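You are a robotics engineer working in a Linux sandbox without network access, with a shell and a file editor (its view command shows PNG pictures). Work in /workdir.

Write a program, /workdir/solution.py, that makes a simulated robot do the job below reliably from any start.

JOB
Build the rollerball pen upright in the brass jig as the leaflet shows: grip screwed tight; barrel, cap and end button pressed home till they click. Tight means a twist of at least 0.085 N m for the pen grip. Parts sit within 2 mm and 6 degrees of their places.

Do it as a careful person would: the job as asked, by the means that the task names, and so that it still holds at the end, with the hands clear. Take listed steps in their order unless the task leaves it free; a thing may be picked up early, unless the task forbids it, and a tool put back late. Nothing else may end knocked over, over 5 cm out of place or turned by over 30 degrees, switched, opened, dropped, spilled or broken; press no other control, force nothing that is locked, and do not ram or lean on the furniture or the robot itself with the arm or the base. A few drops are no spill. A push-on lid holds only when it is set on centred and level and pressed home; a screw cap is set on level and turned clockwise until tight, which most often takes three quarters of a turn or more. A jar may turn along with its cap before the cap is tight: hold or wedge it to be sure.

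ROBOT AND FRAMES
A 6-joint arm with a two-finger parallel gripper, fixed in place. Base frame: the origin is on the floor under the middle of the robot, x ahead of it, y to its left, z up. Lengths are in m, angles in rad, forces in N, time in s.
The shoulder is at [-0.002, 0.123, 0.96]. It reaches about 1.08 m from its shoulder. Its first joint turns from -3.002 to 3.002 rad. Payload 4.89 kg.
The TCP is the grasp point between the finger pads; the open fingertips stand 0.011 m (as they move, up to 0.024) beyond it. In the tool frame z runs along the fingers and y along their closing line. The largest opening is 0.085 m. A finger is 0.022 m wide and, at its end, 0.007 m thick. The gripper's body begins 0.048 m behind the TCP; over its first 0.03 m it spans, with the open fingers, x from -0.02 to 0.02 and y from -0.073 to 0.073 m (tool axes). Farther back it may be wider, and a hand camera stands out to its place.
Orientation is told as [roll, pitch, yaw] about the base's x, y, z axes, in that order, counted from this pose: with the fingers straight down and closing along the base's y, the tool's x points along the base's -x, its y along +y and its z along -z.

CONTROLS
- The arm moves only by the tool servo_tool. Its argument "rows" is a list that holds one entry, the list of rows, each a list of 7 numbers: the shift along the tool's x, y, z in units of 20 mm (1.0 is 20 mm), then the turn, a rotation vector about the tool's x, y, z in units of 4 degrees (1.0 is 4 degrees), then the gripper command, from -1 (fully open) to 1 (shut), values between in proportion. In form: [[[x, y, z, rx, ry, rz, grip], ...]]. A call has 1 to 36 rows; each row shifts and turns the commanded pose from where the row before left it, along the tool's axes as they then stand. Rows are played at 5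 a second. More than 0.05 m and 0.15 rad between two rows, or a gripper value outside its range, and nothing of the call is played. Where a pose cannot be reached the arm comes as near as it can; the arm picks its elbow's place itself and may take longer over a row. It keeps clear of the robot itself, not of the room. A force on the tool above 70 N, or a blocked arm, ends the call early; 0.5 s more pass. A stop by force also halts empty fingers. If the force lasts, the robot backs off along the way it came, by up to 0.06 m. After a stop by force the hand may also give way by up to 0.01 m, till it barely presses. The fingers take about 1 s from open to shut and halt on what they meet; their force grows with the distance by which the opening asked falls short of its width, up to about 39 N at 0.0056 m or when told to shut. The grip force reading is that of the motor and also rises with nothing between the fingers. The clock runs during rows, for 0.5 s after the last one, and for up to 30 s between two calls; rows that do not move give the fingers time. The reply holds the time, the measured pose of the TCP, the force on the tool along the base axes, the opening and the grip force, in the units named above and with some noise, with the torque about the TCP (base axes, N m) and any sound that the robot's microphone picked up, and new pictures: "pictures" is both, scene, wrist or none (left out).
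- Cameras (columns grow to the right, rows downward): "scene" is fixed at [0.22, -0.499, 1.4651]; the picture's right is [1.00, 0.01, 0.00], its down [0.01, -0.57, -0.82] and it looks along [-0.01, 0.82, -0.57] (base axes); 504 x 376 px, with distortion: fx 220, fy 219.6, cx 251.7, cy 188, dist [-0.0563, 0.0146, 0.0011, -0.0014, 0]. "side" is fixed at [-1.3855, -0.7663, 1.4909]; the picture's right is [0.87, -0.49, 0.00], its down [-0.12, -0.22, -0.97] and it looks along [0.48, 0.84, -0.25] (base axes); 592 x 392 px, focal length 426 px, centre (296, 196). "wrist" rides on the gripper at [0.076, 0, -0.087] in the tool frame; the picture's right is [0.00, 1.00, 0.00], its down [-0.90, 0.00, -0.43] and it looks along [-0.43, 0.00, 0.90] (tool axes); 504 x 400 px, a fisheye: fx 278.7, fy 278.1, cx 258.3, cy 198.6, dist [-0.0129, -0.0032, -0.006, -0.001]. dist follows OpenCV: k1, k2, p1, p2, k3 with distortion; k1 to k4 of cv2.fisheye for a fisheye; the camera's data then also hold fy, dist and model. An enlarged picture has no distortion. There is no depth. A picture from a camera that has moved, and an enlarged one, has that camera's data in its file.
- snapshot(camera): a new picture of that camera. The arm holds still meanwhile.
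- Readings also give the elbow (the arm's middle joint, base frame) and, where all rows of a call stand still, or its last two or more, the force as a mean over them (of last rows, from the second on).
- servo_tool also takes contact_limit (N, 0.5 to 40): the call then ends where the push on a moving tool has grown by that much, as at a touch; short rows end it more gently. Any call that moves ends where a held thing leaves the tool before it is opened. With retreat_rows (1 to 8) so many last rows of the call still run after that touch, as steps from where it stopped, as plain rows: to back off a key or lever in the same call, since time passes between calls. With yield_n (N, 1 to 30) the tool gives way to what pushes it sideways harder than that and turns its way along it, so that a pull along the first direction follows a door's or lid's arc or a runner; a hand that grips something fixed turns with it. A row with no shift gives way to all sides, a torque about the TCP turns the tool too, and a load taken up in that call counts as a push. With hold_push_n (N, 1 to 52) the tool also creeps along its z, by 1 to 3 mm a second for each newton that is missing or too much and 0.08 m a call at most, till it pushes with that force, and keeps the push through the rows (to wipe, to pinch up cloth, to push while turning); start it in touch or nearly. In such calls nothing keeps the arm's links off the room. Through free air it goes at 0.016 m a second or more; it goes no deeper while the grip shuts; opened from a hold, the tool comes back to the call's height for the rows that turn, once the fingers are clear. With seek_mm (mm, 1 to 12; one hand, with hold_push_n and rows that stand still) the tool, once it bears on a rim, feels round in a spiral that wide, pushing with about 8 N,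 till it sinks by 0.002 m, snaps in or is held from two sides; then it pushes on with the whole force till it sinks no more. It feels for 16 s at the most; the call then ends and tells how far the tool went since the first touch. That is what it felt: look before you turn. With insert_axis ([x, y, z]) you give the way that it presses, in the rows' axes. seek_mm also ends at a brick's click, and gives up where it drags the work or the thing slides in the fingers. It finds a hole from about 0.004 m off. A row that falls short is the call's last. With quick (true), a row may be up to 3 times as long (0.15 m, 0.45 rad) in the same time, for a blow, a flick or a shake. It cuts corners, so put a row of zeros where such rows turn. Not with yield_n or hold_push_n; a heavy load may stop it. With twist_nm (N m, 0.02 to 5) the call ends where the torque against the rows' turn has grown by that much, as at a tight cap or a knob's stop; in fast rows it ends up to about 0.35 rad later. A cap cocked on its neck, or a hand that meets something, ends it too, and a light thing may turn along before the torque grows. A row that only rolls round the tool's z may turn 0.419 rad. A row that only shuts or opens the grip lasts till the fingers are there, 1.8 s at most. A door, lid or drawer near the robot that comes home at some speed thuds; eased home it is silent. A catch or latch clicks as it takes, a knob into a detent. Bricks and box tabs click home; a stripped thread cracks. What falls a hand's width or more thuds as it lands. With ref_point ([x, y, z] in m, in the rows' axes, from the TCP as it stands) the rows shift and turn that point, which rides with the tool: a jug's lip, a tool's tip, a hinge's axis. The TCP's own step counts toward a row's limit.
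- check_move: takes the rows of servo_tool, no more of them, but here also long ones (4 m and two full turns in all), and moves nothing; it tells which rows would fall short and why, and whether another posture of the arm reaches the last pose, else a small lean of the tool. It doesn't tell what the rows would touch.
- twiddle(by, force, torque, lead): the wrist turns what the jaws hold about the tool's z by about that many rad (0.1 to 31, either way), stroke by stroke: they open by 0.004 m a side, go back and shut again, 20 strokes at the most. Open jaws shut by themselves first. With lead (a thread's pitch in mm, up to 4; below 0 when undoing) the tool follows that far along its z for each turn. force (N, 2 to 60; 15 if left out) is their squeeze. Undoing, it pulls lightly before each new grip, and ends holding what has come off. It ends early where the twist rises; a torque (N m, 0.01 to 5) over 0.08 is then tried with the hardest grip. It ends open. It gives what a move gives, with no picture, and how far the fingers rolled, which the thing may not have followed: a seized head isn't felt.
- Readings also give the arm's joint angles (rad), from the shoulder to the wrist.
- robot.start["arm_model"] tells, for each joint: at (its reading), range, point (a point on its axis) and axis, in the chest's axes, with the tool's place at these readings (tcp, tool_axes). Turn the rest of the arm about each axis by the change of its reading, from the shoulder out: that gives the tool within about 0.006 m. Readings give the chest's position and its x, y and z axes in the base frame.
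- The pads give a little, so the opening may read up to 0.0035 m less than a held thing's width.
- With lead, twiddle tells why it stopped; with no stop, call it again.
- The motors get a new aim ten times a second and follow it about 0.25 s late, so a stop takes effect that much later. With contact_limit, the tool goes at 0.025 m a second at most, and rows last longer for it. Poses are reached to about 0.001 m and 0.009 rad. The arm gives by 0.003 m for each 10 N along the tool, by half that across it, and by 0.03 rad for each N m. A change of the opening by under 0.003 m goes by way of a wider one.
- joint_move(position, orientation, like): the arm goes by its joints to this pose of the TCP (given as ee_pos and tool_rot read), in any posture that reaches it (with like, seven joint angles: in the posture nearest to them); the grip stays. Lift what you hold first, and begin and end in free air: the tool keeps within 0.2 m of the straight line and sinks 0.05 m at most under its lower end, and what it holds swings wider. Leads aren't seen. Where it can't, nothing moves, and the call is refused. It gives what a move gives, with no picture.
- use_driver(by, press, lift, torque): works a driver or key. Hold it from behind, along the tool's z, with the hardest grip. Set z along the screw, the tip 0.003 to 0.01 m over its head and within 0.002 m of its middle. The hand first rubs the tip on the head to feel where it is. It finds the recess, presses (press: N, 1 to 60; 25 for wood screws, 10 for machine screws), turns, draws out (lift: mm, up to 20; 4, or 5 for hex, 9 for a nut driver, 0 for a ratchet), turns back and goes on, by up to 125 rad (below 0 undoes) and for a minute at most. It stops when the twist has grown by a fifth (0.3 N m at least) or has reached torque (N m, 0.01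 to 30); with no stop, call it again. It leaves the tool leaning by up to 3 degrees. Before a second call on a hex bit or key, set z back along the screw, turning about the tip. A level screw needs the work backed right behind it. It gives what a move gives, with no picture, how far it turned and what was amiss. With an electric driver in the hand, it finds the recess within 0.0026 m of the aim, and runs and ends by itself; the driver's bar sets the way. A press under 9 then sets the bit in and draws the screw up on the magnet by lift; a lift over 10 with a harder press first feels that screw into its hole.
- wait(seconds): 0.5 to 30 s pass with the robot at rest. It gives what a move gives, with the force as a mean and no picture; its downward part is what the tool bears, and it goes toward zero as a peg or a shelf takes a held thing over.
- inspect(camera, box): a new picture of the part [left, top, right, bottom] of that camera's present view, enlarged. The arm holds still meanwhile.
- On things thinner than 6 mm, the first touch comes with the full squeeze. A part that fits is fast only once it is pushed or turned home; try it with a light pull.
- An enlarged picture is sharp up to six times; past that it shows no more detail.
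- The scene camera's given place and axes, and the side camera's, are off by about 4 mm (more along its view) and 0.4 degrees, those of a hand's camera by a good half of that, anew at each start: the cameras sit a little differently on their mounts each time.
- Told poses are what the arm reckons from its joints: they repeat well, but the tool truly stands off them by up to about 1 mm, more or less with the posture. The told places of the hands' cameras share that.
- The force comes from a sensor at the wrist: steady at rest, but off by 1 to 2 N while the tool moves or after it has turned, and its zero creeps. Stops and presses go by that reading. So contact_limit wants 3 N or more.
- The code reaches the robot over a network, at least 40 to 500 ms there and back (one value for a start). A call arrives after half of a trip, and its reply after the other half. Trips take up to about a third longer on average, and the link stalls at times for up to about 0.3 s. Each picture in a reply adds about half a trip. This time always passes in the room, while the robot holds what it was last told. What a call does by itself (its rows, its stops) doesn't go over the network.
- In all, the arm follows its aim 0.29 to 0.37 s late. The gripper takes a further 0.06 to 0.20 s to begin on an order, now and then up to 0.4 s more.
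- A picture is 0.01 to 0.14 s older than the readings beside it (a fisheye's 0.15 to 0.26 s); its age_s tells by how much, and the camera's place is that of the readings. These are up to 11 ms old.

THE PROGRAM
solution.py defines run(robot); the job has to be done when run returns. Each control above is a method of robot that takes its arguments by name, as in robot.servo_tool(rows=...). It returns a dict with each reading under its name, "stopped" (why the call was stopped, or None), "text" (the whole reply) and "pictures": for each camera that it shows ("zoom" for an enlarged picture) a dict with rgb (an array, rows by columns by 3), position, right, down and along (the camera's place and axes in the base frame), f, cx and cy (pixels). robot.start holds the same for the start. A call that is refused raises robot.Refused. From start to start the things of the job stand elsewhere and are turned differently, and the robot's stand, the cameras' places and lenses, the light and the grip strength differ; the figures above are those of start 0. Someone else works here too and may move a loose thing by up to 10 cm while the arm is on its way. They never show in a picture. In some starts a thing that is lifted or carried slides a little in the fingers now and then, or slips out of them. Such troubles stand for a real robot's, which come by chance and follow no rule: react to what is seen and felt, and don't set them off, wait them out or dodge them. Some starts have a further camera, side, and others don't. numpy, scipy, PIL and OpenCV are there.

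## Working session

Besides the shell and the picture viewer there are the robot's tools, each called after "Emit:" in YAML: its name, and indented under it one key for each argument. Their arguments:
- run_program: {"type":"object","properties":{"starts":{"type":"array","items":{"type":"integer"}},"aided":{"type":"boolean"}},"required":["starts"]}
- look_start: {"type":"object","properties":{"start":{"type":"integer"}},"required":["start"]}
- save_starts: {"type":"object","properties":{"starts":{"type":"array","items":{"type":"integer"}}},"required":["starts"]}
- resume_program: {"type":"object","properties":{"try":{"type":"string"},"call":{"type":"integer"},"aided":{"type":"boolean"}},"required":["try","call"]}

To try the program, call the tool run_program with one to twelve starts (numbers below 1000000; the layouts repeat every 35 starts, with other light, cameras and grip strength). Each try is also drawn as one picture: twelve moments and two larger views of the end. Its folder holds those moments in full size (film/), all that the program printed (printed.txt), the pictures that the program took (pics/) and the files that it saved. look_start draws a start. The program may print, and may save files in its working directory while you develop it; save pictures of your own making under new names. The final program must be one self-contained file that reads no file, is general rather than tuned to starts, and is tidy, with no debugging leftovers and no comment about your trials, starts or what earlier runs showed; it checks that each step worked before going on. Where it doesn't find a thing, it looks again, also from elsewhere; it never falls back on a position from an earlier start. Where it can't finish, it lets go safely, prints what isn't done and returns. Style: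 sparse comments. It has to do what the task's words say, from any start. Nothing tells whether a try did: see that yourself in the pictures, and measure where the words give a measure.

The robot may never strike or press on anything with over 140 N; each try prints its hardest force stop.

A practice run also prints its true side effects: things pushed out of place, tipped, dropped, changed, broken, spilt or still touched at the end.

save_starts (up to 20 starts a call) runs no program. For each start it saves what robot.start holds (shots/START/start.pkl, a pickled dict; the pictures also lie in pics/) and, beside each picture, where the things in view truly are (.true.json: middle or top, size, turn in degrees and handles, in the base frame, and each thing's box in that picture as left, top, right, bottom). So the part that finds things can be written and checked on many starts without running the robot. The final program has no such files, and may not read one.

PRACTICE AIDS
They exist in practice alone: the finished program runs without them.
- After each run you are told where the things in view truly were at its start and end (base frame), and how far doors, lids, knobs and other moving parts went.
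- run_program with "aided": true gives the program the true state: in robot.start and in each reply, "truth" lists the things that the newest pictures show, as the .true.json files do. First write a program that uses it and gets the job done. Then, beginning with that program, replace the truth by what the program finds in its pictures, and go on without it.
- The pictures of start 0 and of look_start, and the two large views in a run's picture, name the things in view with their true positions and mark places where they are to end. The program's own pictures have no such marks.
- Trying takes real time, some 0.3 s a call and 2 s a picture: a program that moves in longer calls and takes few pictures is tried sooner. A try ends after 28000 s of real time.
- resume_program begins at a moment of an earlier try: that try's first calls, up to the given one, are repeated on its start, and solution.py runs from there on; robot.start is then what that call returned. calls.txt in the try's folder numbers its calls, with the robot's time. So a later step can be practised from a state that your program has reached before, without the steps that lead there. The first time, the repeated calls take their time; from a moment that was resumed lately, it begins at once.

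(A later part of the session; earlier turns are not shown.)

View /workdir/tmp/m.png

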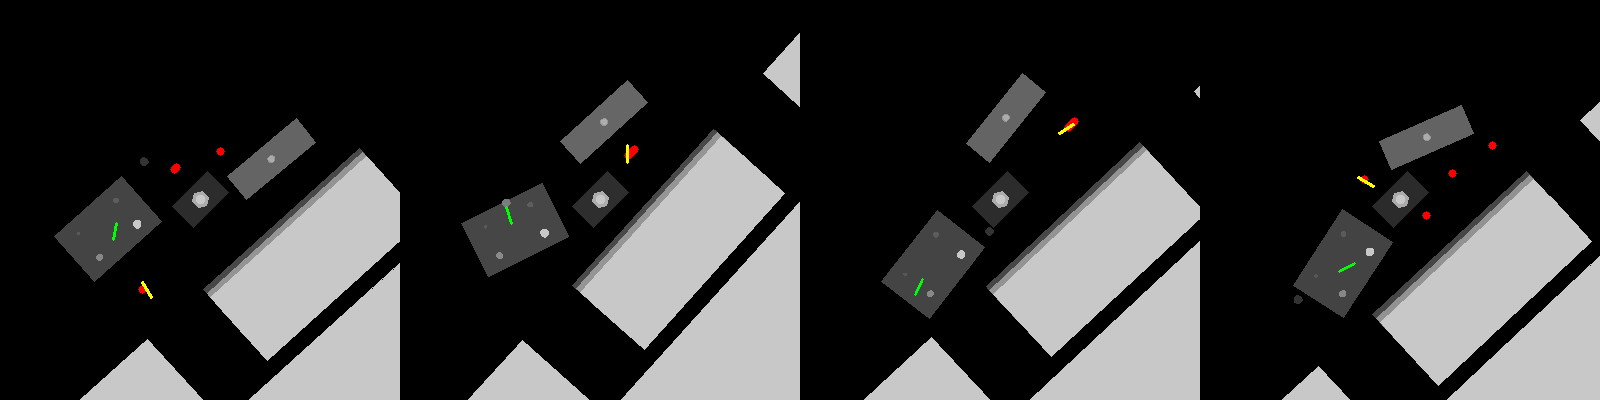

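```bash
cd /workdir; wc -l src/*.py; cat src/h_grasps.py
```

```text
   88 src/a_geometry.py
  151 src/b_shapes.py
  146 src/c_models.py
  259 src/d_vision.py
  208 src/e_finding.py
  192 src/f_arm.py
  280 src/g_bench.py
  181 src/h_grasps.py
  379 src/i_job.py
 1884 total


# ---------------------------------------------------------------- choosing a grasp

LEANS = np.radians(np.arange(-54, 55, 9))
PAD_RIM = np.array([(x, 0, 0) for x in range(-10, 11, 2)] + list(itertools.product((-11, 11), [0], range(-24, 1, 2)))) * MM
STEEPEST, TIP_OVER = np.radians([62, 72])
STAND_OFF = 36 * MM    # from the pen, while the camera measures both it and the held part

Clearance = collections.namedtuple("Clearance", "margin gap play cost")
Plan = collections.namedtuple("Plan", "score hand opening solid goal direct")
CLEARANCES = [Clearance(9 * MM, 3 * MM, 8 * MM, 0.0), Clearance(9 * MM, 1.3 * MM, 8 * MM, 0.1),
              Clearance(4 * MM, 1.3 * MM, 7 * MM, 0.25), Clearance(4 * MM, 0.0, 7 * MM, 0.4),
              Clearance(1.5 * MM, 0.6 * MM, 4.5 * MM, 0.5), Clearance(1 * MM, 0.0, 4.5 * MM, 0.7)]


class Grasps:
    """All ways to close the fingers on a part, as arrays: across its zone, its body or its arm, or on its ends."""

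    def __init__(self, part, pose, way):
        lying = abs(pose.axis[2]) < 0.3
        low, high = part.zone[0] * (way == "zone" or not lying), part.zone[1]
        touch = np.arange(low + 0.5 * MM, high, MM)[:, None] * UP
        heights = np.linspace(low - 4 * MM, high + 2 * MM, 14)
        self.solid, headings, offsets, along = part.shape.corners, HEADINGS, np.arange(-7, 8, 3.5) * MM, pose.axis
        if way == "ends":
            self.solid, touch = self.solid[self.solid[:, 0] < 9 * MM], part.middle + 4 * MM * ring_of(8)
            headings = bearing(pose.axis) + np.array([-0.5, 0.5]) * np.pi
            heights, offsets, along = np.arange(-8, 0) * MM, np.arange(-8, 9) * MM, UP
        elif way == "arm":
            self.solid = self.solid[self.solid[:, 0] > 9 * MM]
            touch, headings = np.linspace(self.solid[0], self.solid[-1], 36), bearing(pose.axis) + np.array([0, np.pi])
            heights, offsets = np.arange(-30, 16, 3) * MM, np.arange(-20, 20) * MM
        elif abs(pose.axis[2]) < 0.99:
            headings, offsets = bearing(pose.axis) + np.array([0, np.pi]), np.arange(-9, 9, 0.75) * MM
        elif part.period:
            headings = pose.yaw + np.pi / 2 + np.arange(0, 6.2, part.period)
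        turns = np.array([hand_turn(heading, lean) for heading in headings for lean in LEANS])
        t, h, o = np.indices((len(turns), len(heights), len(offsets))).reshape(3, -1)
        in_tool, axes = turns.transpose(0, 2, 1) @ pose.R, unit(along @ turns * [1, 0, 1])[t]
        across = in_tool[:, 1] @ self.solid.T
        self.width, self.R, self.lean = np.ptp(across, axis=1)[t], turns[t], LEANS[t % len(LEANS)]
        # The part's foot, seen from the point between the fingertips.
        foot = offsets[o, None] * np.cross(axes, Y) - heights[h, None] * axes
        x, _, z = np.moveaxis(foot[:, None] + (touch @ in_tool.transpose(0, 2, 1))[t], -1, 0)
        touching = (np.min([11 * MM - np.abs(x), -z, z + 26 * MM], 0) / (3 * MM)).clip(0, 1)
        hold = (touching.sum(1) / min(len(touch), 12)).clip(max=1)
        rim = PAD_RIM - foot[:, None]
        aside = np.abs(dot(rim, np.cross(axes, Y)[:, None]))
        self.lowest = (dot(rim, axes[:, None]) + 2 * (aside - 4 * MM).clip(min=0)).min((1, 2))
        self.seat_lean = np.arctan2(-axes[:, 0], -axes[:, 2])
        foot += tip_length(self.width.min()) * UP - (across.min(1) + across.max(1))[t, None] / 2 * Y
        self.sight = self.seat_lean + np.arctan2(CAMERA[0] - foot[:, 0], foot[:, 2] - CAMERA[2])
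        self.p = pose.p - np.einsum("nij,nj->ni", self.R, foot)
        easy, _, roll, _ = posture(self.p, self.R)
        self.usable = easy & posture(self.p + 0.05 * UP, self.R)[0] & (hold > min(0.3, 25 * part.girth))
        off_middle = np.sum(touching * np.abs(x), 1) / (touching.sum(1) + 1e-9)
        self.score = hold - 12 * off_middle - 0.12 * np.abs(self.lean) - 0.03 * np.abs(roll)


class Planner:
    """Finds a grasp that can take a part to its seat, or else to a roomier place."""

    def __init__(self, bench, part):
        self.part, self.jig, self.bench = part, bench.jig, bench
        self.around, self.beside_pen = bench.room(part), bench.room(part, *bench.built)
        self.pen = Room([(other.shape, pose) for other, pose in bench.built.items()], 0.0, self.jig.p)

    def reachable(self, pose, grasps, scores, clearance):
        """The grasps, best first, at which the open hand touches nothing."""
        on_pen = np.linalg.norm((pose.p - self.jig.p)[:2]) < 6 * MM
        room, itself = self.beside_pen if on_pen else self.around, Room([(self.part.shape, pose)], 0.0, pose.p)
        order = np.flatnonzero(grasps.usable & np.isfinite(scores))
        points = np.concatenate(hand_points(round((grasps.width.min() + clearance.play) / MM)))
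        for few in (points[points[:, 2] == points[:, 2].max()], points[::29]):
            order = order[room.sunk(few, grasps.p[order], grasps.R[order], clearance.margin) < -clearance.gap]
        order = order[np.argsort(-scores[order])]
        while len(order):
            batch, order = order[:150], order[150:]
            p, R, opening = grasps.p[batch], grasps.R[batch], grasps.width[batch].max() + clearance.play
            clear = room.lack(p, R, opening, clearance.margin) < -clearance.gap
            clear &= posture(p + (room.lack(p, R, opening, ROOMY)[:, None] + ROOMY) * UP, R)[0]
            clear &= itself.sunk(np.concatenate(hand_points(round(opening / MM))), p, R, 0.5 * MM) < 0
            for index in batch[clear]:
                if grasps.usable[index]:
                    yield index, Pose(grasps.p[index], grasps.R[index]), opening
            order = order[grasps.usable[order]]

    def seat(self, grasp, opening):
        """The best hand pose that holds the part on its seat, with its cost."""
        yaws = np.arange(0, 6.2, self.part.period if self.part is BARREL else np.pi / 12)
        seats = [self.jig @ upright(self.part.seat * UP, yaw) for yaw in yaws]
        p, R = stack([seat @ grasp.inverse() for seat in seats])
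        easy, _, roll, _ = posture(p, R)
        above = p + (self.part.mouth - self.part.seat + 0.04) * UP
        easy &= posture(above, R)[0]
        easy &= self.beside_pen.lack(above - 1.5 * STAND_OFF * np.cross(UP, R[..., 1]), R, opening, ROOMY) < 0
        easy &= self.beside_pen.lack(p, R, opening, 4 * MM) < -1 * MM
        easy &= self.pen.sunk(hand_points(round(opening / MM))[1], p, R, 4 * MM) < 0
        crowded = self.beside_pen.lack(p, R, opening, 45 * MM) > 0
        cost = np.where(easy, 0.03 * np.abs(roll) + 0.1 * crowded + 0.1 * (self.part is CLIP) * (yaws != 0), np.inf)
        return cost.min(), Pose(p[cost.argmin()], R[cost.argmin()])

    def direct(self, pose, choosy=True):
        grasps, (worst, best), plans = Grasps(self.part, pose, "zone"), self.part.clear, []
        if choosy and self.part is CLIP:
            grasps.usable &= grasps.width < CLIP.girth + 0.7 * MM    # a pad on the arm would twist the clip
        scores = grasps.score - 0.2 * np.abs(grasps.seat_lean) - 0.3 * (best - grasps.lowest).clip(min=0) / (best - worst)
        scores -= 0.25 * (grasps.sight > 1.1) + 0.5 * (grasps.sight < 0.2) * self.part.slender    # hard to measure
        scores[(np.abs(grasps.seat_lean) > STEEPEST) | (grasps.lowest < worst)] = -np.inf
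        for clearance in CLEARANCES:
            grasps.usable &= scores - clearance.cost > max([plan.score for plan in plans], default=-np.inf)
            for index, hand, opening in self.reachable(pose, grasps, scores, clearance):
                cost, goal = self.seat(hand.inverse() @ pose, opening)
                if np.isfinite(cost):
                    plans.append(Plan(scores[index] - clearance.cost - cost, hand, opening, grasps.solid, goal, True))
                    break
                grasps.usable &= (np.abs(grasps.seat_lean - grasps.seat_lean[index]) > 0.05) | (
                    np.abs(grasps.lowest - grasps.lowest[index]) > 3 * MM)
        return max(plans, key=lambda plan: plan.score, default=None)

    def free_spots(self):
        """The roomiest places on the table between the jig, the slabs and the leaflet."""
        grid, fixtures = Grid(self.jig.p, 0.4, 4 * MM), self.bench.fixtures
        feet = np.concatenate([fixtures[shape](shape.slab.corners) for shape in (*SLABS, LEAFLET)])
        inside = cv2.fillConvexPoly(np.zeros((grid.count,) * 2, np.uint8), cv2.convexHull(grid.cells(feet)), 1)
        free = (grid.relief(self.around.things, 0) == 0) & (grid.relief([(LEAFLET, fixtures[LEAFLET])], 0, 0.04) == 0)
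        space = np.minimum(ndimage.distance_transform_edt(free), 3 * ndimage.distance_transform_edt(inside))
        return [grid.points(self.jig.p[2])[cell] for cell in peaks(np.float32(space), 11, 4, 3)]

    def set_down(self, grasp, opening, lean):
        """Hand poses that lay the held part on the table."""
        for spot, heading in itertools.product(self.free_spots(), HEADINGS[::2]):
            R = hand_turn(heading, lean)
            corners = grasp(self.part.shape.corners) @ R.T
            p = spot - np.r_[(corners.min(0) + corners.max(0))[:2] / 2, corners[:, 2].min()]
            lack = self.around.lack(p[None], R[None], opening, 6 * MM)[0] + 0.5 * MM
            if lack < 5 * MM and posture(p, R)[0] and posture(p + 0.06 * UP, R)[0]:
                yield Pose(p + max(0.0, lack) * UP, R)

    def ways_aside(self, pose):
        """Sets of grasps, each with the leans at which to lay the part down again, and a cost."""
        grasps, lying = Grasps(self.part, pose, "body"), abs(pose.axis[2]) < 0.3
        yield grasps, grasps.lean - (pose.axis[2] < -0.7) * np.copysign(TIP_OVER, grasps.lean), 0.2 * (self.part is CLIP)
        if lying and not self.part.slender:
            grasps = Grasps(self.part, pose, "ends")
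            yield grasps, grasps.lean, 0.3 * (self.part is not CLIP)
            if self.part is CLIP:
                arm_x, _, arm_z = (pose.R[:, 0] @ grasps.R).T
                yield grasps, np.arctan2(arm_x, arm_z), -0.6
        if self.part is CLIP and abs(pose.axis[2]) < 0.9:
            grasps = Grasps(self.part, pose, "arm")
            yield grasps, grasps.lean, 0.8

    def detour(self, pose):
        """A grasp that lays the part down elsewhere: on its side if it stood on its head, the clip on its arm."""
        picks = []
        for grasps, leans, cost in self.ways_aside(pose):
            down = np.sin(leans)[:, None] * grasps.R[..., 0] + np.cos(leans)[:, None] * grasps.R[..., 2]
            pads = dot(grasps.p, down)[:, 0] + tip_length(grasps.width) * np.cos(leans) + 11 * MM * np.abs(np.sin(leans))
            fall = pads + 1.5 * MM - (down @ pose(self.part.shape.corners).T).max(1)
            scores = grasps.score - cost - 150 * fall.clip(min=0) * (leans != grasps.lean)
            scores[(leans < -0.95) | (leans > 0.65)] = -np.inf
            for clearance in CLEARANCES:
                for index, hand, opening in itertools.islice(self.reachable(pose, grasps, scores, clearance), 1):
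                    picks.append((scores[index] - clearance.cost, hand, opening, grasps.solid, leans[index]))
        for score, hand, opening, solid, lean in sorted(picks, key=lambda pick: -pick[0]):
            grasp = hand.inverse() @ pose
            onward = [(self.direct(goal @ grasp), goal) for goal in self.set_down(grasp, opening, lean)]
            if onward:
                follow, goal = max(onward, key=lambda pair: pair[0].score if pair[0] else -1)
                return Plan(min(score, follow.score if follow else -1) - 0.25, hand, opening, solid, goal, False)
        return None

    def plan(self, pose, choosy):
        plans = [self.direct(pose, choosy)]
        if not plans[0] or (choosy and plans[0].score < 0):
            plans.append(self.detour(pose))
        if not any(plans):
            raise Trouble(f"the {self.part.name} cannot be reached")
        return max(filter(None, plans), key=lambda plan: plan.score)
```

```bash
cd /workdir; cat src/i_job.py
```

```text
# ---------------------------------------------------------------- building the pen

TOUCH, HARD_PUSH = 3.5, 35
SNUG, TIGHT = 0.12, 0.2
ENTERED, CAPTURE = 2.8 * MM, 0.55 * MM    # how deep a part is surely in, and how near its hole it drops in
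TWINS = {BARREL: [upright((0, 0, 0), angle) for angle in (-0.35, 0.35)],    # poses that look much the same
         BUTTON: [Pose(BUTTON.length * UP, HEADLONG[0])]}


def pad_axes(hand):
    """Level along the pads towards the camera's side, across the pads, and up."""
    across = unit(hand.R[:, 1] * [1, 1, 0])
    return np.c_[np.cross(UP, across), across, UP] * [1, -1, 1]


def squeezed(grasp, solid):
    """The grasp once the pads have laid the part's axis between them."""
    flat = abs(grasp.axis[1]) > 0.7
    laid = unit(grasp.axis * ([0, 1, 0] if flat else [1, 0, 1]))
    grasp = turned(grasp, swing(grasp.axis, laid), (solid.min(0) + solid.max(0)) / 2)
    across = grasp(solid)[:, 1]
    return grasp.shifted(-(across.min() + across.max()) / 2 * Y)


def turned(pose, vector, pivot):
    R = turn(vector) @ pose.R
    return Pose(pose(pivot) - R @ pivot, R)


def rolled(pose, angle):
    return pose @ upright((0, 0, 0), angle)


def likeliest_hole(touches, spread):
    """Where the hole most likely is after these touches on its rim; on a chamfer, deeper means nearer."""
    offsets = np.dstack(np.mgrid[-20:21, -20:21]) * 0.2 * MM
    away = np.linalg.norm(offsets[:, :, None] - touches[:, :2], axis=3)
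    belief = (1 + np.sum((offsets / spread) ** 2, 2) / 4) ** -3 * np.prod(1 - 0.85 * np.exp(-(away / CAPTURE) ** 4), 2)
    rims = [touches[:, 2] - 0.9 * away.clip(max=chamfer) for chamfer in (0, 1.3 * MM, 2.8 * MM)]
    belief *= sum(np.prod(1 + ((rim - rim.mean(2, keepdims=True)) / (0.6 * MM)) ** 2, 2) ** -2 for rim in rims)
    return offsets.reshape(-1, 2)[blur(belief / belief.max(), 1.5).argmax()]


class Job(Bench):
    """Takes the parts one by one to the pen."""

    def __init__(self, robot):
        super().__init__(robot)
        self.detours, self.done, self.screwed = collections.Counter(), [], False

    def best_fit(self, part, starts, views, spread, **options):
        """Fits the part from each start; a later start has to be clearly better to win."""
        others = self.things(part)
        maps, rest = [view.evidence for view in views], [view.unexplained(others) for view in views]
        fits = [refine(part.shape, start, views, spread, others, **options) for start in starts]
        gloss = 0.4 if part is self.held else 0.0    # a held part mirrors the fingers, so its colours count less
        fits = [(pose, support * (gloss + (1 - gloss) * likeness(part, pose, views, maps, rest, others)))
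                for pose, support in fits]
        return max([(fits[0][0], 1.15 * fits[0][1]), *fits[1:]], key=lambda fit: fit[1])

    def rested(self, part, pose):
        """The pose with the part's lowest point on the floor under it."""
        floors = np.r_[self.floors(pose(part.middle)), self.jig.p[2] + part.slots[:, 2]]
        gap = min(floors - pose(part.shape.corners)[:, 2].min(), key=abs)
        return pose.shifted(gap * UP) if abs(gap) < 4 * MM else pose

    def approach(self, part):
        """Brings the open hand over the part and makes sure that it is still there."""
        doubted, held_at = None, part.zone.mean() * UP
        for _ in range(5):
            seen = self.rested(part, self.loose[part])
            plan = Planner(self, part).plan(seen, choosy=self.detours[part] < 4)
            self.arm.grip(plan.opening)
            self.travel(plan.hand)
            views = [self.look(seen(held_at), max(0.025, 0.4 * part.length))]
            starts = [seen @ twin for twin in (Pose(), *TWINS.get(part, ()))]
            if part.slender and abs(seen.axis[2]) < 0.5:
                starts += [turned(seen, UP * by, part.mark) for by in (-0.16, -0.08, 0.08, 0.16)]
            pose, quality = self.best_fit(part, starts, views, [1.5 * MM, 1.5 * MM, 0, 0.01, 0.01, 0.04], pivot=held_at)
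            shift = pose(held_at) - seen(held_at)
            if quality > 0.5 * SURE:
                self.loose[part] = pose
                if np.linalg.norm(shift) < 2.5 * MM and angle_between(pose, seen) < 0.2:
                    return plan._replace(hand=plan.hand.shifted(shift))
            elif doubted and np.linalg.norm(doubted.p - seen.p) < 2 * MM:
                return plan
            else:
                doubted = seen
                self.find_again(part, seen.p)
        raise Trouble(f"the {part.name} is not where it was seen")

    def pick(self, part, plan):
        arm = self.arm
        arm.centre(np.zeros(3), plan.hand.p)
        arm.descend(arm.pose.p[2] - plan.hand.p[2], 5, 5 * MM, 1.2 * MM)
        if arm.pose.p[2] > plan.hand.p[2] + 2 * MM:
            raise Trouble("the fingers met something")
        grasps = [squeezed(arm.pose.inverse() @ self.loose[part], plan.solid)]
        if part.period and abs(grasps[0].axis[1]) < 0.7:
            on_flats = rolled(grasps[0], wrap(bearing(grasps[0].R[1]), part.period))
            grasps += [squeezed(rolled(on_flats, angle), plan.solid) for angle in (0, np.pi / 6)[:1 + (part is BARREL)]]
        arm.grip(0.0)
        misses = [abs(np.ptp(grasp(plan.solid)[:, 1]) - arm.opening - 0.4 * MM) for grasp in grasps]
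        if not arm.holding or (plan.direct and min(misses) > min(3.5 * MM, part.girth / 2)):
            raise Trouble(f"the fingers missed the {part.name}")
        self.held, self.grasp = part, grasps[np.argmin([misses[0] + 0.5 * MM, *misses[1:]])]
        del self.loose[part]

    def carried(self):
        return self.arm.pose @ self.grasp

    def let_go(self, opening, places):
        """Eases off, opens, and notes where the part was left."""
        arm = self.arm
        if arm.pose.p[2] > arm.aim.p[2] + 1.2 * MM:
            arm.rise(arm.pose.p[2] - arm.aim.p[2])
        places[self.held], self.held = self.carried(), None
        arm.grip(opening)
        self.travel(arm.aim)

    def put_down(self, goal, opening):
        part, arm = self.held, self.arm
        self.travel(goal)
        arm.descend(arm.pose.p[2] - goal.p[2] + 1.5 * MM, TOUCH)
        self.let_go(opening, self.loose)
        self.detours[part] += 1

    def pen_top(self):
        tops = [pose.p[2] + part.length for part, pose in self.built.items()]
        return max(tops, default=self.jig.p[2] + BARREL.mouth)

    def fit_grasp(self, views, better):
        """Where the held part is: as it was picked, unless a slide in the fingers fits so many times better."""
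        part, hand = self.held, self.arm.pose
        axes, pivot = pad_axes(hand), part.zone.mean() * UP
        (along, across, _), (tilt, roll) = axes.T, (0.02, 0.08) if part is CLIP else (0.006, 0.005)
        starts = [self.carried()]
        if part.period:
            starts += [hand @ squeezed(rolled(self.grasp, k * part.period / 4), part.shape.corners) for k in (-2, -1, 1, 2)]
        firm = self.best_fit(part, starts, views, [0.8 * MM, 0.8 * MM, 0.5 * MM, tilt, 0.015, roll], axes=axes, pivot=pivot)
        guess = Pose(starts[0].p, firm[0].R)
        starts += [guess.shifted(by * MM * way) for way in (UP, along) for by in (-9, -6, -3, 3, 6)]
        starts += [turned(guess, across * by, pivot) for by in (-0.3, -0.2, -0.1, -0.05, 0.05, 0.1, 0.2, 0.3)]
        for _ in range(2):
            slid = self.best_fit(part, starts, views, [3 * MM, 0.8 * MM, 4 * MM, 3 * tilt, 0.06, 2 * roll],
                                 axes=axes, pivot=pivot, reach=2 * MM)
            starts = [slid[0]]
        return slid if slid[1] > better * firm[1] + 0.04 else firm

    def measure_grasp(self, better):
        part, guess = self.held, self.carried()
        corners = part.shape.corners
        views = [self.look(guess((corners.min(0) + corners.max(0)) / 2), 0.016 + 0.5 * np.ptp(corners[:, 2]))]
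        if part.slender:
            views.append(self.look(guess.p, 0.025))
        pose, quality = self.fit_grasp(views, better)
        if quality > 0.8 * SURE:
            self.grasp = self.arm.pose.inverse() @ pose

    def measure_pen(self, part):
        """The pen has play in the jig: sees where its axis is at the part's mouth."""
        base, mouth = part.base, self.jig.p + part.mouth * UP
        shape, pose = (base.shape, self.built[base]) if base else (JIG, self.jig)
        others = [thing for thing in self.things() if thing[0] is not shape]
        if self.held:
            others.append((self.held.shape, self.carried()))
        play, views = 0.009 if base else 0, [self.look(mouth - 4 * MM * UP, 0.025)]
        fit, support = refine(shape, pose, views, [0.6 * MM, 0.6 * MM, 0.4 * MM, play, play, 0.03], others,
                              pivot=pose.local(self.jig.p + 0.03 * UP))
        return np.r_[fit(pose.local(mouth))[:2], mouth[2]] if support > 0.25 else mouth

    def line_up(self, opening, again):
        """Measures part and pen from one place, then holds the part just over its mouth; gives the mouth."""
        part, arm = self.held, self.arm
        for _ in range(3):
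            cost, hand = Planner(self, part).seat(self.grasp, opening)
            if not np.isfinite(cost):
                raise Trouble(f"the {part.name} is held badly")
            seated = hand @ self.grasp
            self.travel(hand.shifted((self.pen_top() + 10 * MM - seated.p[2]) * UP - STAND_OFF * pad_axes(hand)[:, 0]))
            self.measure_grasp(1.2 if again else 2.0)
            if angle_between(self.carried(), seated) < 0.08:
                break
        mouth, now = self.measure_pen(part), self.carried()
        beside = mouth + 2.5 * MM * seated.R[:, 0] * (part is CLIP)
        height = max(now.p[2], self.pen_top() + 7 * MM - part.shape.corners[:, 2].min())
        over = Pose([*beside[:2], height], seated.R) @ self.grasp.inverse()
        arm.move(arm.aim.shifted((height - now.p[2]) * UP), over, step=0.012)
        arm.centre(self.grasp.p, beside)
        arm.descend(self.carried().p[2] - mouth[2] - 4 * MM, TOUCH, 3 * MM, 1.5 * MM)
        return mouth

    def feel_in(self, mouth):
        """Lowers the held part onto its mouth, and hops about on the rim till it goes in."""
        part, arm, axes, touches = self.held, self.arm, pad_axes(self.arm.pose), np.zeros((0, 3))
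        sight = (mouth - (arm.pose @ self.eye.mount).p) @ axes
        spread = np.hypot(0.6, [min(1.5, 0.6 * abs(sight[0] / sight[2])), 0]) * MM
        deep, goal, rim = 1.2 * MM if part is GRIP else ENTERED, mouth, 0.0
        for _ in range(12):
            arm.centre(self.grasp.p, goal)
            met = arm.descend(self.carried().p[2] - mouth[2] + 5 * MM, max(TOUCH, 0.3 * part.click), 12 * MM)
            if not arm.holding:
                raise Trouble(f"the {part.name} slipped out")
            touch = (self.carried().p - mouth) @ axes
            entered = not met or touch[2] < max(-deep, min(1.8 * MM - deep, rim - 1 * MM - 0.6 * deep))
            if entered or touch[2] > 9 * MM:
                break
            touches = np.r_[touches, [touch]]
            goal, rim = mouth + axes[:, :2] @ likeliest_hole(touches, spread), np.percentile(touches[:, 2], 75)
            arm.rise(2.5 * MM)
        if len(touches) > 1:
            self.grasp = arm.pose.inverse() @ self.carried().shifted(-rim * UP)
        return entered

    def push_home(self):
        """Tells whether the held part went down to its seat."""
        part, arm = self.held, self.arm
        seat, force = self.jig.p[2] + part.seat, part.click or TOUCH + 1
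        beyond = force * GIVE + 1.5 * MM
        arm.descend(self.carried().p[2] - seat + beyond, force, beyond + 5 * MM, (0.6 + 0.02 * force) * MM)
        return arm.clicked or self.carried().p[2] - seat < 5.5 * MM

    def insert(self, opening):
        if not any(self.feel_in(self.line_up(opening, again)) and self.push_home() for again in range(3)):
            raise Trouble(f"the {self.held.name} does not go in")
        self.let_go(opening, self.built)

    def see_on_pen(self, part, sure=SURE):
        """Looks at the part from the side; gives its height over its seat, or None if it is not on the pen."""
        left = self.built[part]
        yaw = left.yaw if part is CLIP else self.jig.yaw
        seat = upright(self.jig.p + part.seat * UP, yaw)
        top = seat((part.length - min(part.length / 2, 12 * MM)) * UP)
        views = []
        for least in (1.5 * sure, sure):
            for _ in range(2):
                views += self.look_anew(top - 8 * MM * UP * (part is CLIP), 0.03, 0.2, views, part, tilt=0.95, gaze=0.35)
            starts = [seat.shifted(rise * UP) for rise in np.arange(0, min(part.mouth - part.seat + 3 * MM, 0.016), 3 * MM)]
            if part is CLIP:
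                starts += [rolled(seat, angle) for angle in np.arange(1, 21) * 0.3]
            spread = [1.5 * MM, 1.5 * MM, 2 * MM, 0.01, 0.01, 0.15 if part is CLIP else 0.03]
            pose, quality = self.best_fit(part, starts, views, spread, pivot=seat.local(top))
            if quality > least and np.linalg.norm((pose(seat.local(top)) - top)[:2]) < 5 * MM:
                self.built[part] = upright([*self.jig.p[:2], pose.p[2]], pose.yaw)
                return pose.p[2] - seat.p[2]
        return None

    def straddle(self, part, height, headings=HEADINGS):
        """Lowers the open upright hand round the pen till the fingertips are at this height."""
        arm = self.arm
        hand = self.fingers_down(self.jig.p + height * UP, part.girth, headings)
        arm.grip(part.girth + 10 * MM)
        self.travel(hand)
        arm.centre(np.zeros(3), self.measure_pen(part))
        if arm.descend(arm.pose.p[2] - hand.p[2], 5, 4 * MM, 1 * MM):
            raise Trouble("the fingers met the pen")

    def screw(self):
        arm = self.arm
        self.straddle(GRIP, GRIP.seat + 5.5 * MM)
        stopped = next(filter(None, (arm.twiddle(12.0, SNUG) for _ in range(4))), "")
        self.screwed = "torque asked" in stopped
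        for _ in range(2 * self.screwed):
            arm.twiddle(0.8, TIGHT)
        self.travel(arm.aim)

    def turn_clip(self):
        arm, yaw = self.arm, self.built[CLIP].yaw
        by, ahead = np.clip(wrap(self.jig.yaw - yaw), -2, 2), bearing(self.jig.p - SHOULDER)
        heading = ahead + wrap(yaw + by / 2 - ahead, np.pi) - by / 2
        self.straddle(CLIP, CLIP.seat - 0.5 * MM, [heading])
        arm.grip(0.0)
        if arm.opening > CLIP.girth - 2.5 * MM:
            arm.move(Pose(arm.aim.p, turn(UP * by) @ arm.aim.R), turn_step=0.08)
            self.built[CLIP] = rolled(self.built[CLIP], by)
        arm.grip(CLIP.girth + 10 * MM)
        self.travel(arm.aim)

    def secure(self, part):
        """Checks the part on the pen, and does the next thing that it lacks; tells whether it lacked nothing."""
        high, left = self.see_on_pen(part), self.built[part]
        if high is None:
            with contextlib.suppress(Trouble):
                self.find_again(part, self.jig.p)
                return False
            self.built[part] = left
            high = self.see_on_pen(part, SURE / 2)
        if high is None:
            del self.built[part]
            raise Trouble(f"the {part.name} is neither on the pen nor anywhere else")
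        if part is GRIP and not self.screwed:
            self.screw()
        elif part.click and (high > 1.5 * MM or not self.arm.clicked):
            self.press_on(self.built[part](part.length * UP), HARD_PUSH)
            self.arm.clicked = True
            self.travel(self.arm.aim)
        elif high > 1.5 * MM:
            self.loose[part] = self.built.pop(part)
        elif part is CLIP and abs(wrap(self.built[part].yaw - self.jig.yaw)) > 0.06:
            self.turn_clip()
        else:
            self.built[part] = upright(self.jig.p + part.seat * UP, self.built[part].yaw)
            return True
        return False

    def empty_hand(self):
        """Lays down what is still held, opens and withdraws."""
        arm = self.arm
        if self.held and arm.holding:
            opening = arm.opening + 7 * MM
            lean = np.arccos(-arm.pose.axis[2].clip(-1, 1)) * np.sign(-arm.pose.R[2, 0])
            for goal in itertools.islice(Planner(self, self.held).set_down(self.grasp, opening, lean), 1):
                self.put_down(goal, opening)
        elif self.held:
            last = self.carried()
            if np.linalg.norm((last.p - self.jig.p)[:2]) < 4 * MM:
                self.built[self.held] = last
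            else:
                self.loose[self.held] = upright([*last.p[:2], self.jig.p[2]])
            self.held = None
        if not self.held:
            arm.grip(max(arm.opening + 6 * MM, 0.02))
        self.travel(arm.aim)

    def mount(self, part):
        lost, troubles = False, 0
        for _ in range(24):
            try:
                if lost:
                    self.empty_hand()
                    if part not in self.built:
                        self.find_again(part, self.loose.get(part, self.jig).p)
                    lost = False
                if part not in self.built:
                    plan, self.arm.clicked = self.approach(part), False
                    self.pick(part, plan)
                    if plan.direct:
                        self.insert(plan.opening)
                    else:
                        self.put_down(plan.goal, plan.opening)
                        lost = True
                elif self.secure(part):
                    return
            except (Trouble, self.robot.Refused) as trouble:
                print(f"{part.name}: {trouble}")
                lost, troubles = True, troubles + 1
                if troubles > 7:
                    break
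        raise Trouble(f"the {part.name} could not be mounted")

    def build(self):
        for _ in range(3):
            try:
                self.survey()
                break
            except (Trouble, self.robot.Refused) as trouble:
                print(f"survey: {trouble}")
        else:
            raise Trouble("the bench could not be surveyed")
        for part in PARTS:
            self.mount(part)
            self.done.append(part)

    def withdraw(self):
        if self.jig:
            self.empty_hand()
            self.arm.rise(0.05, 0.025)


def run(robot):
    job = Job(robot)
    try:
        job.build()
    except (Trouble, robot.Refused) as trouble:
        print(f"Stopped: {trouble}. Not done:", ", ".join(part.name for part in PARTS if part not in job.done))
    with contextlib.suppress(Trouble, robot.Refused):
        job.withdraw()
```

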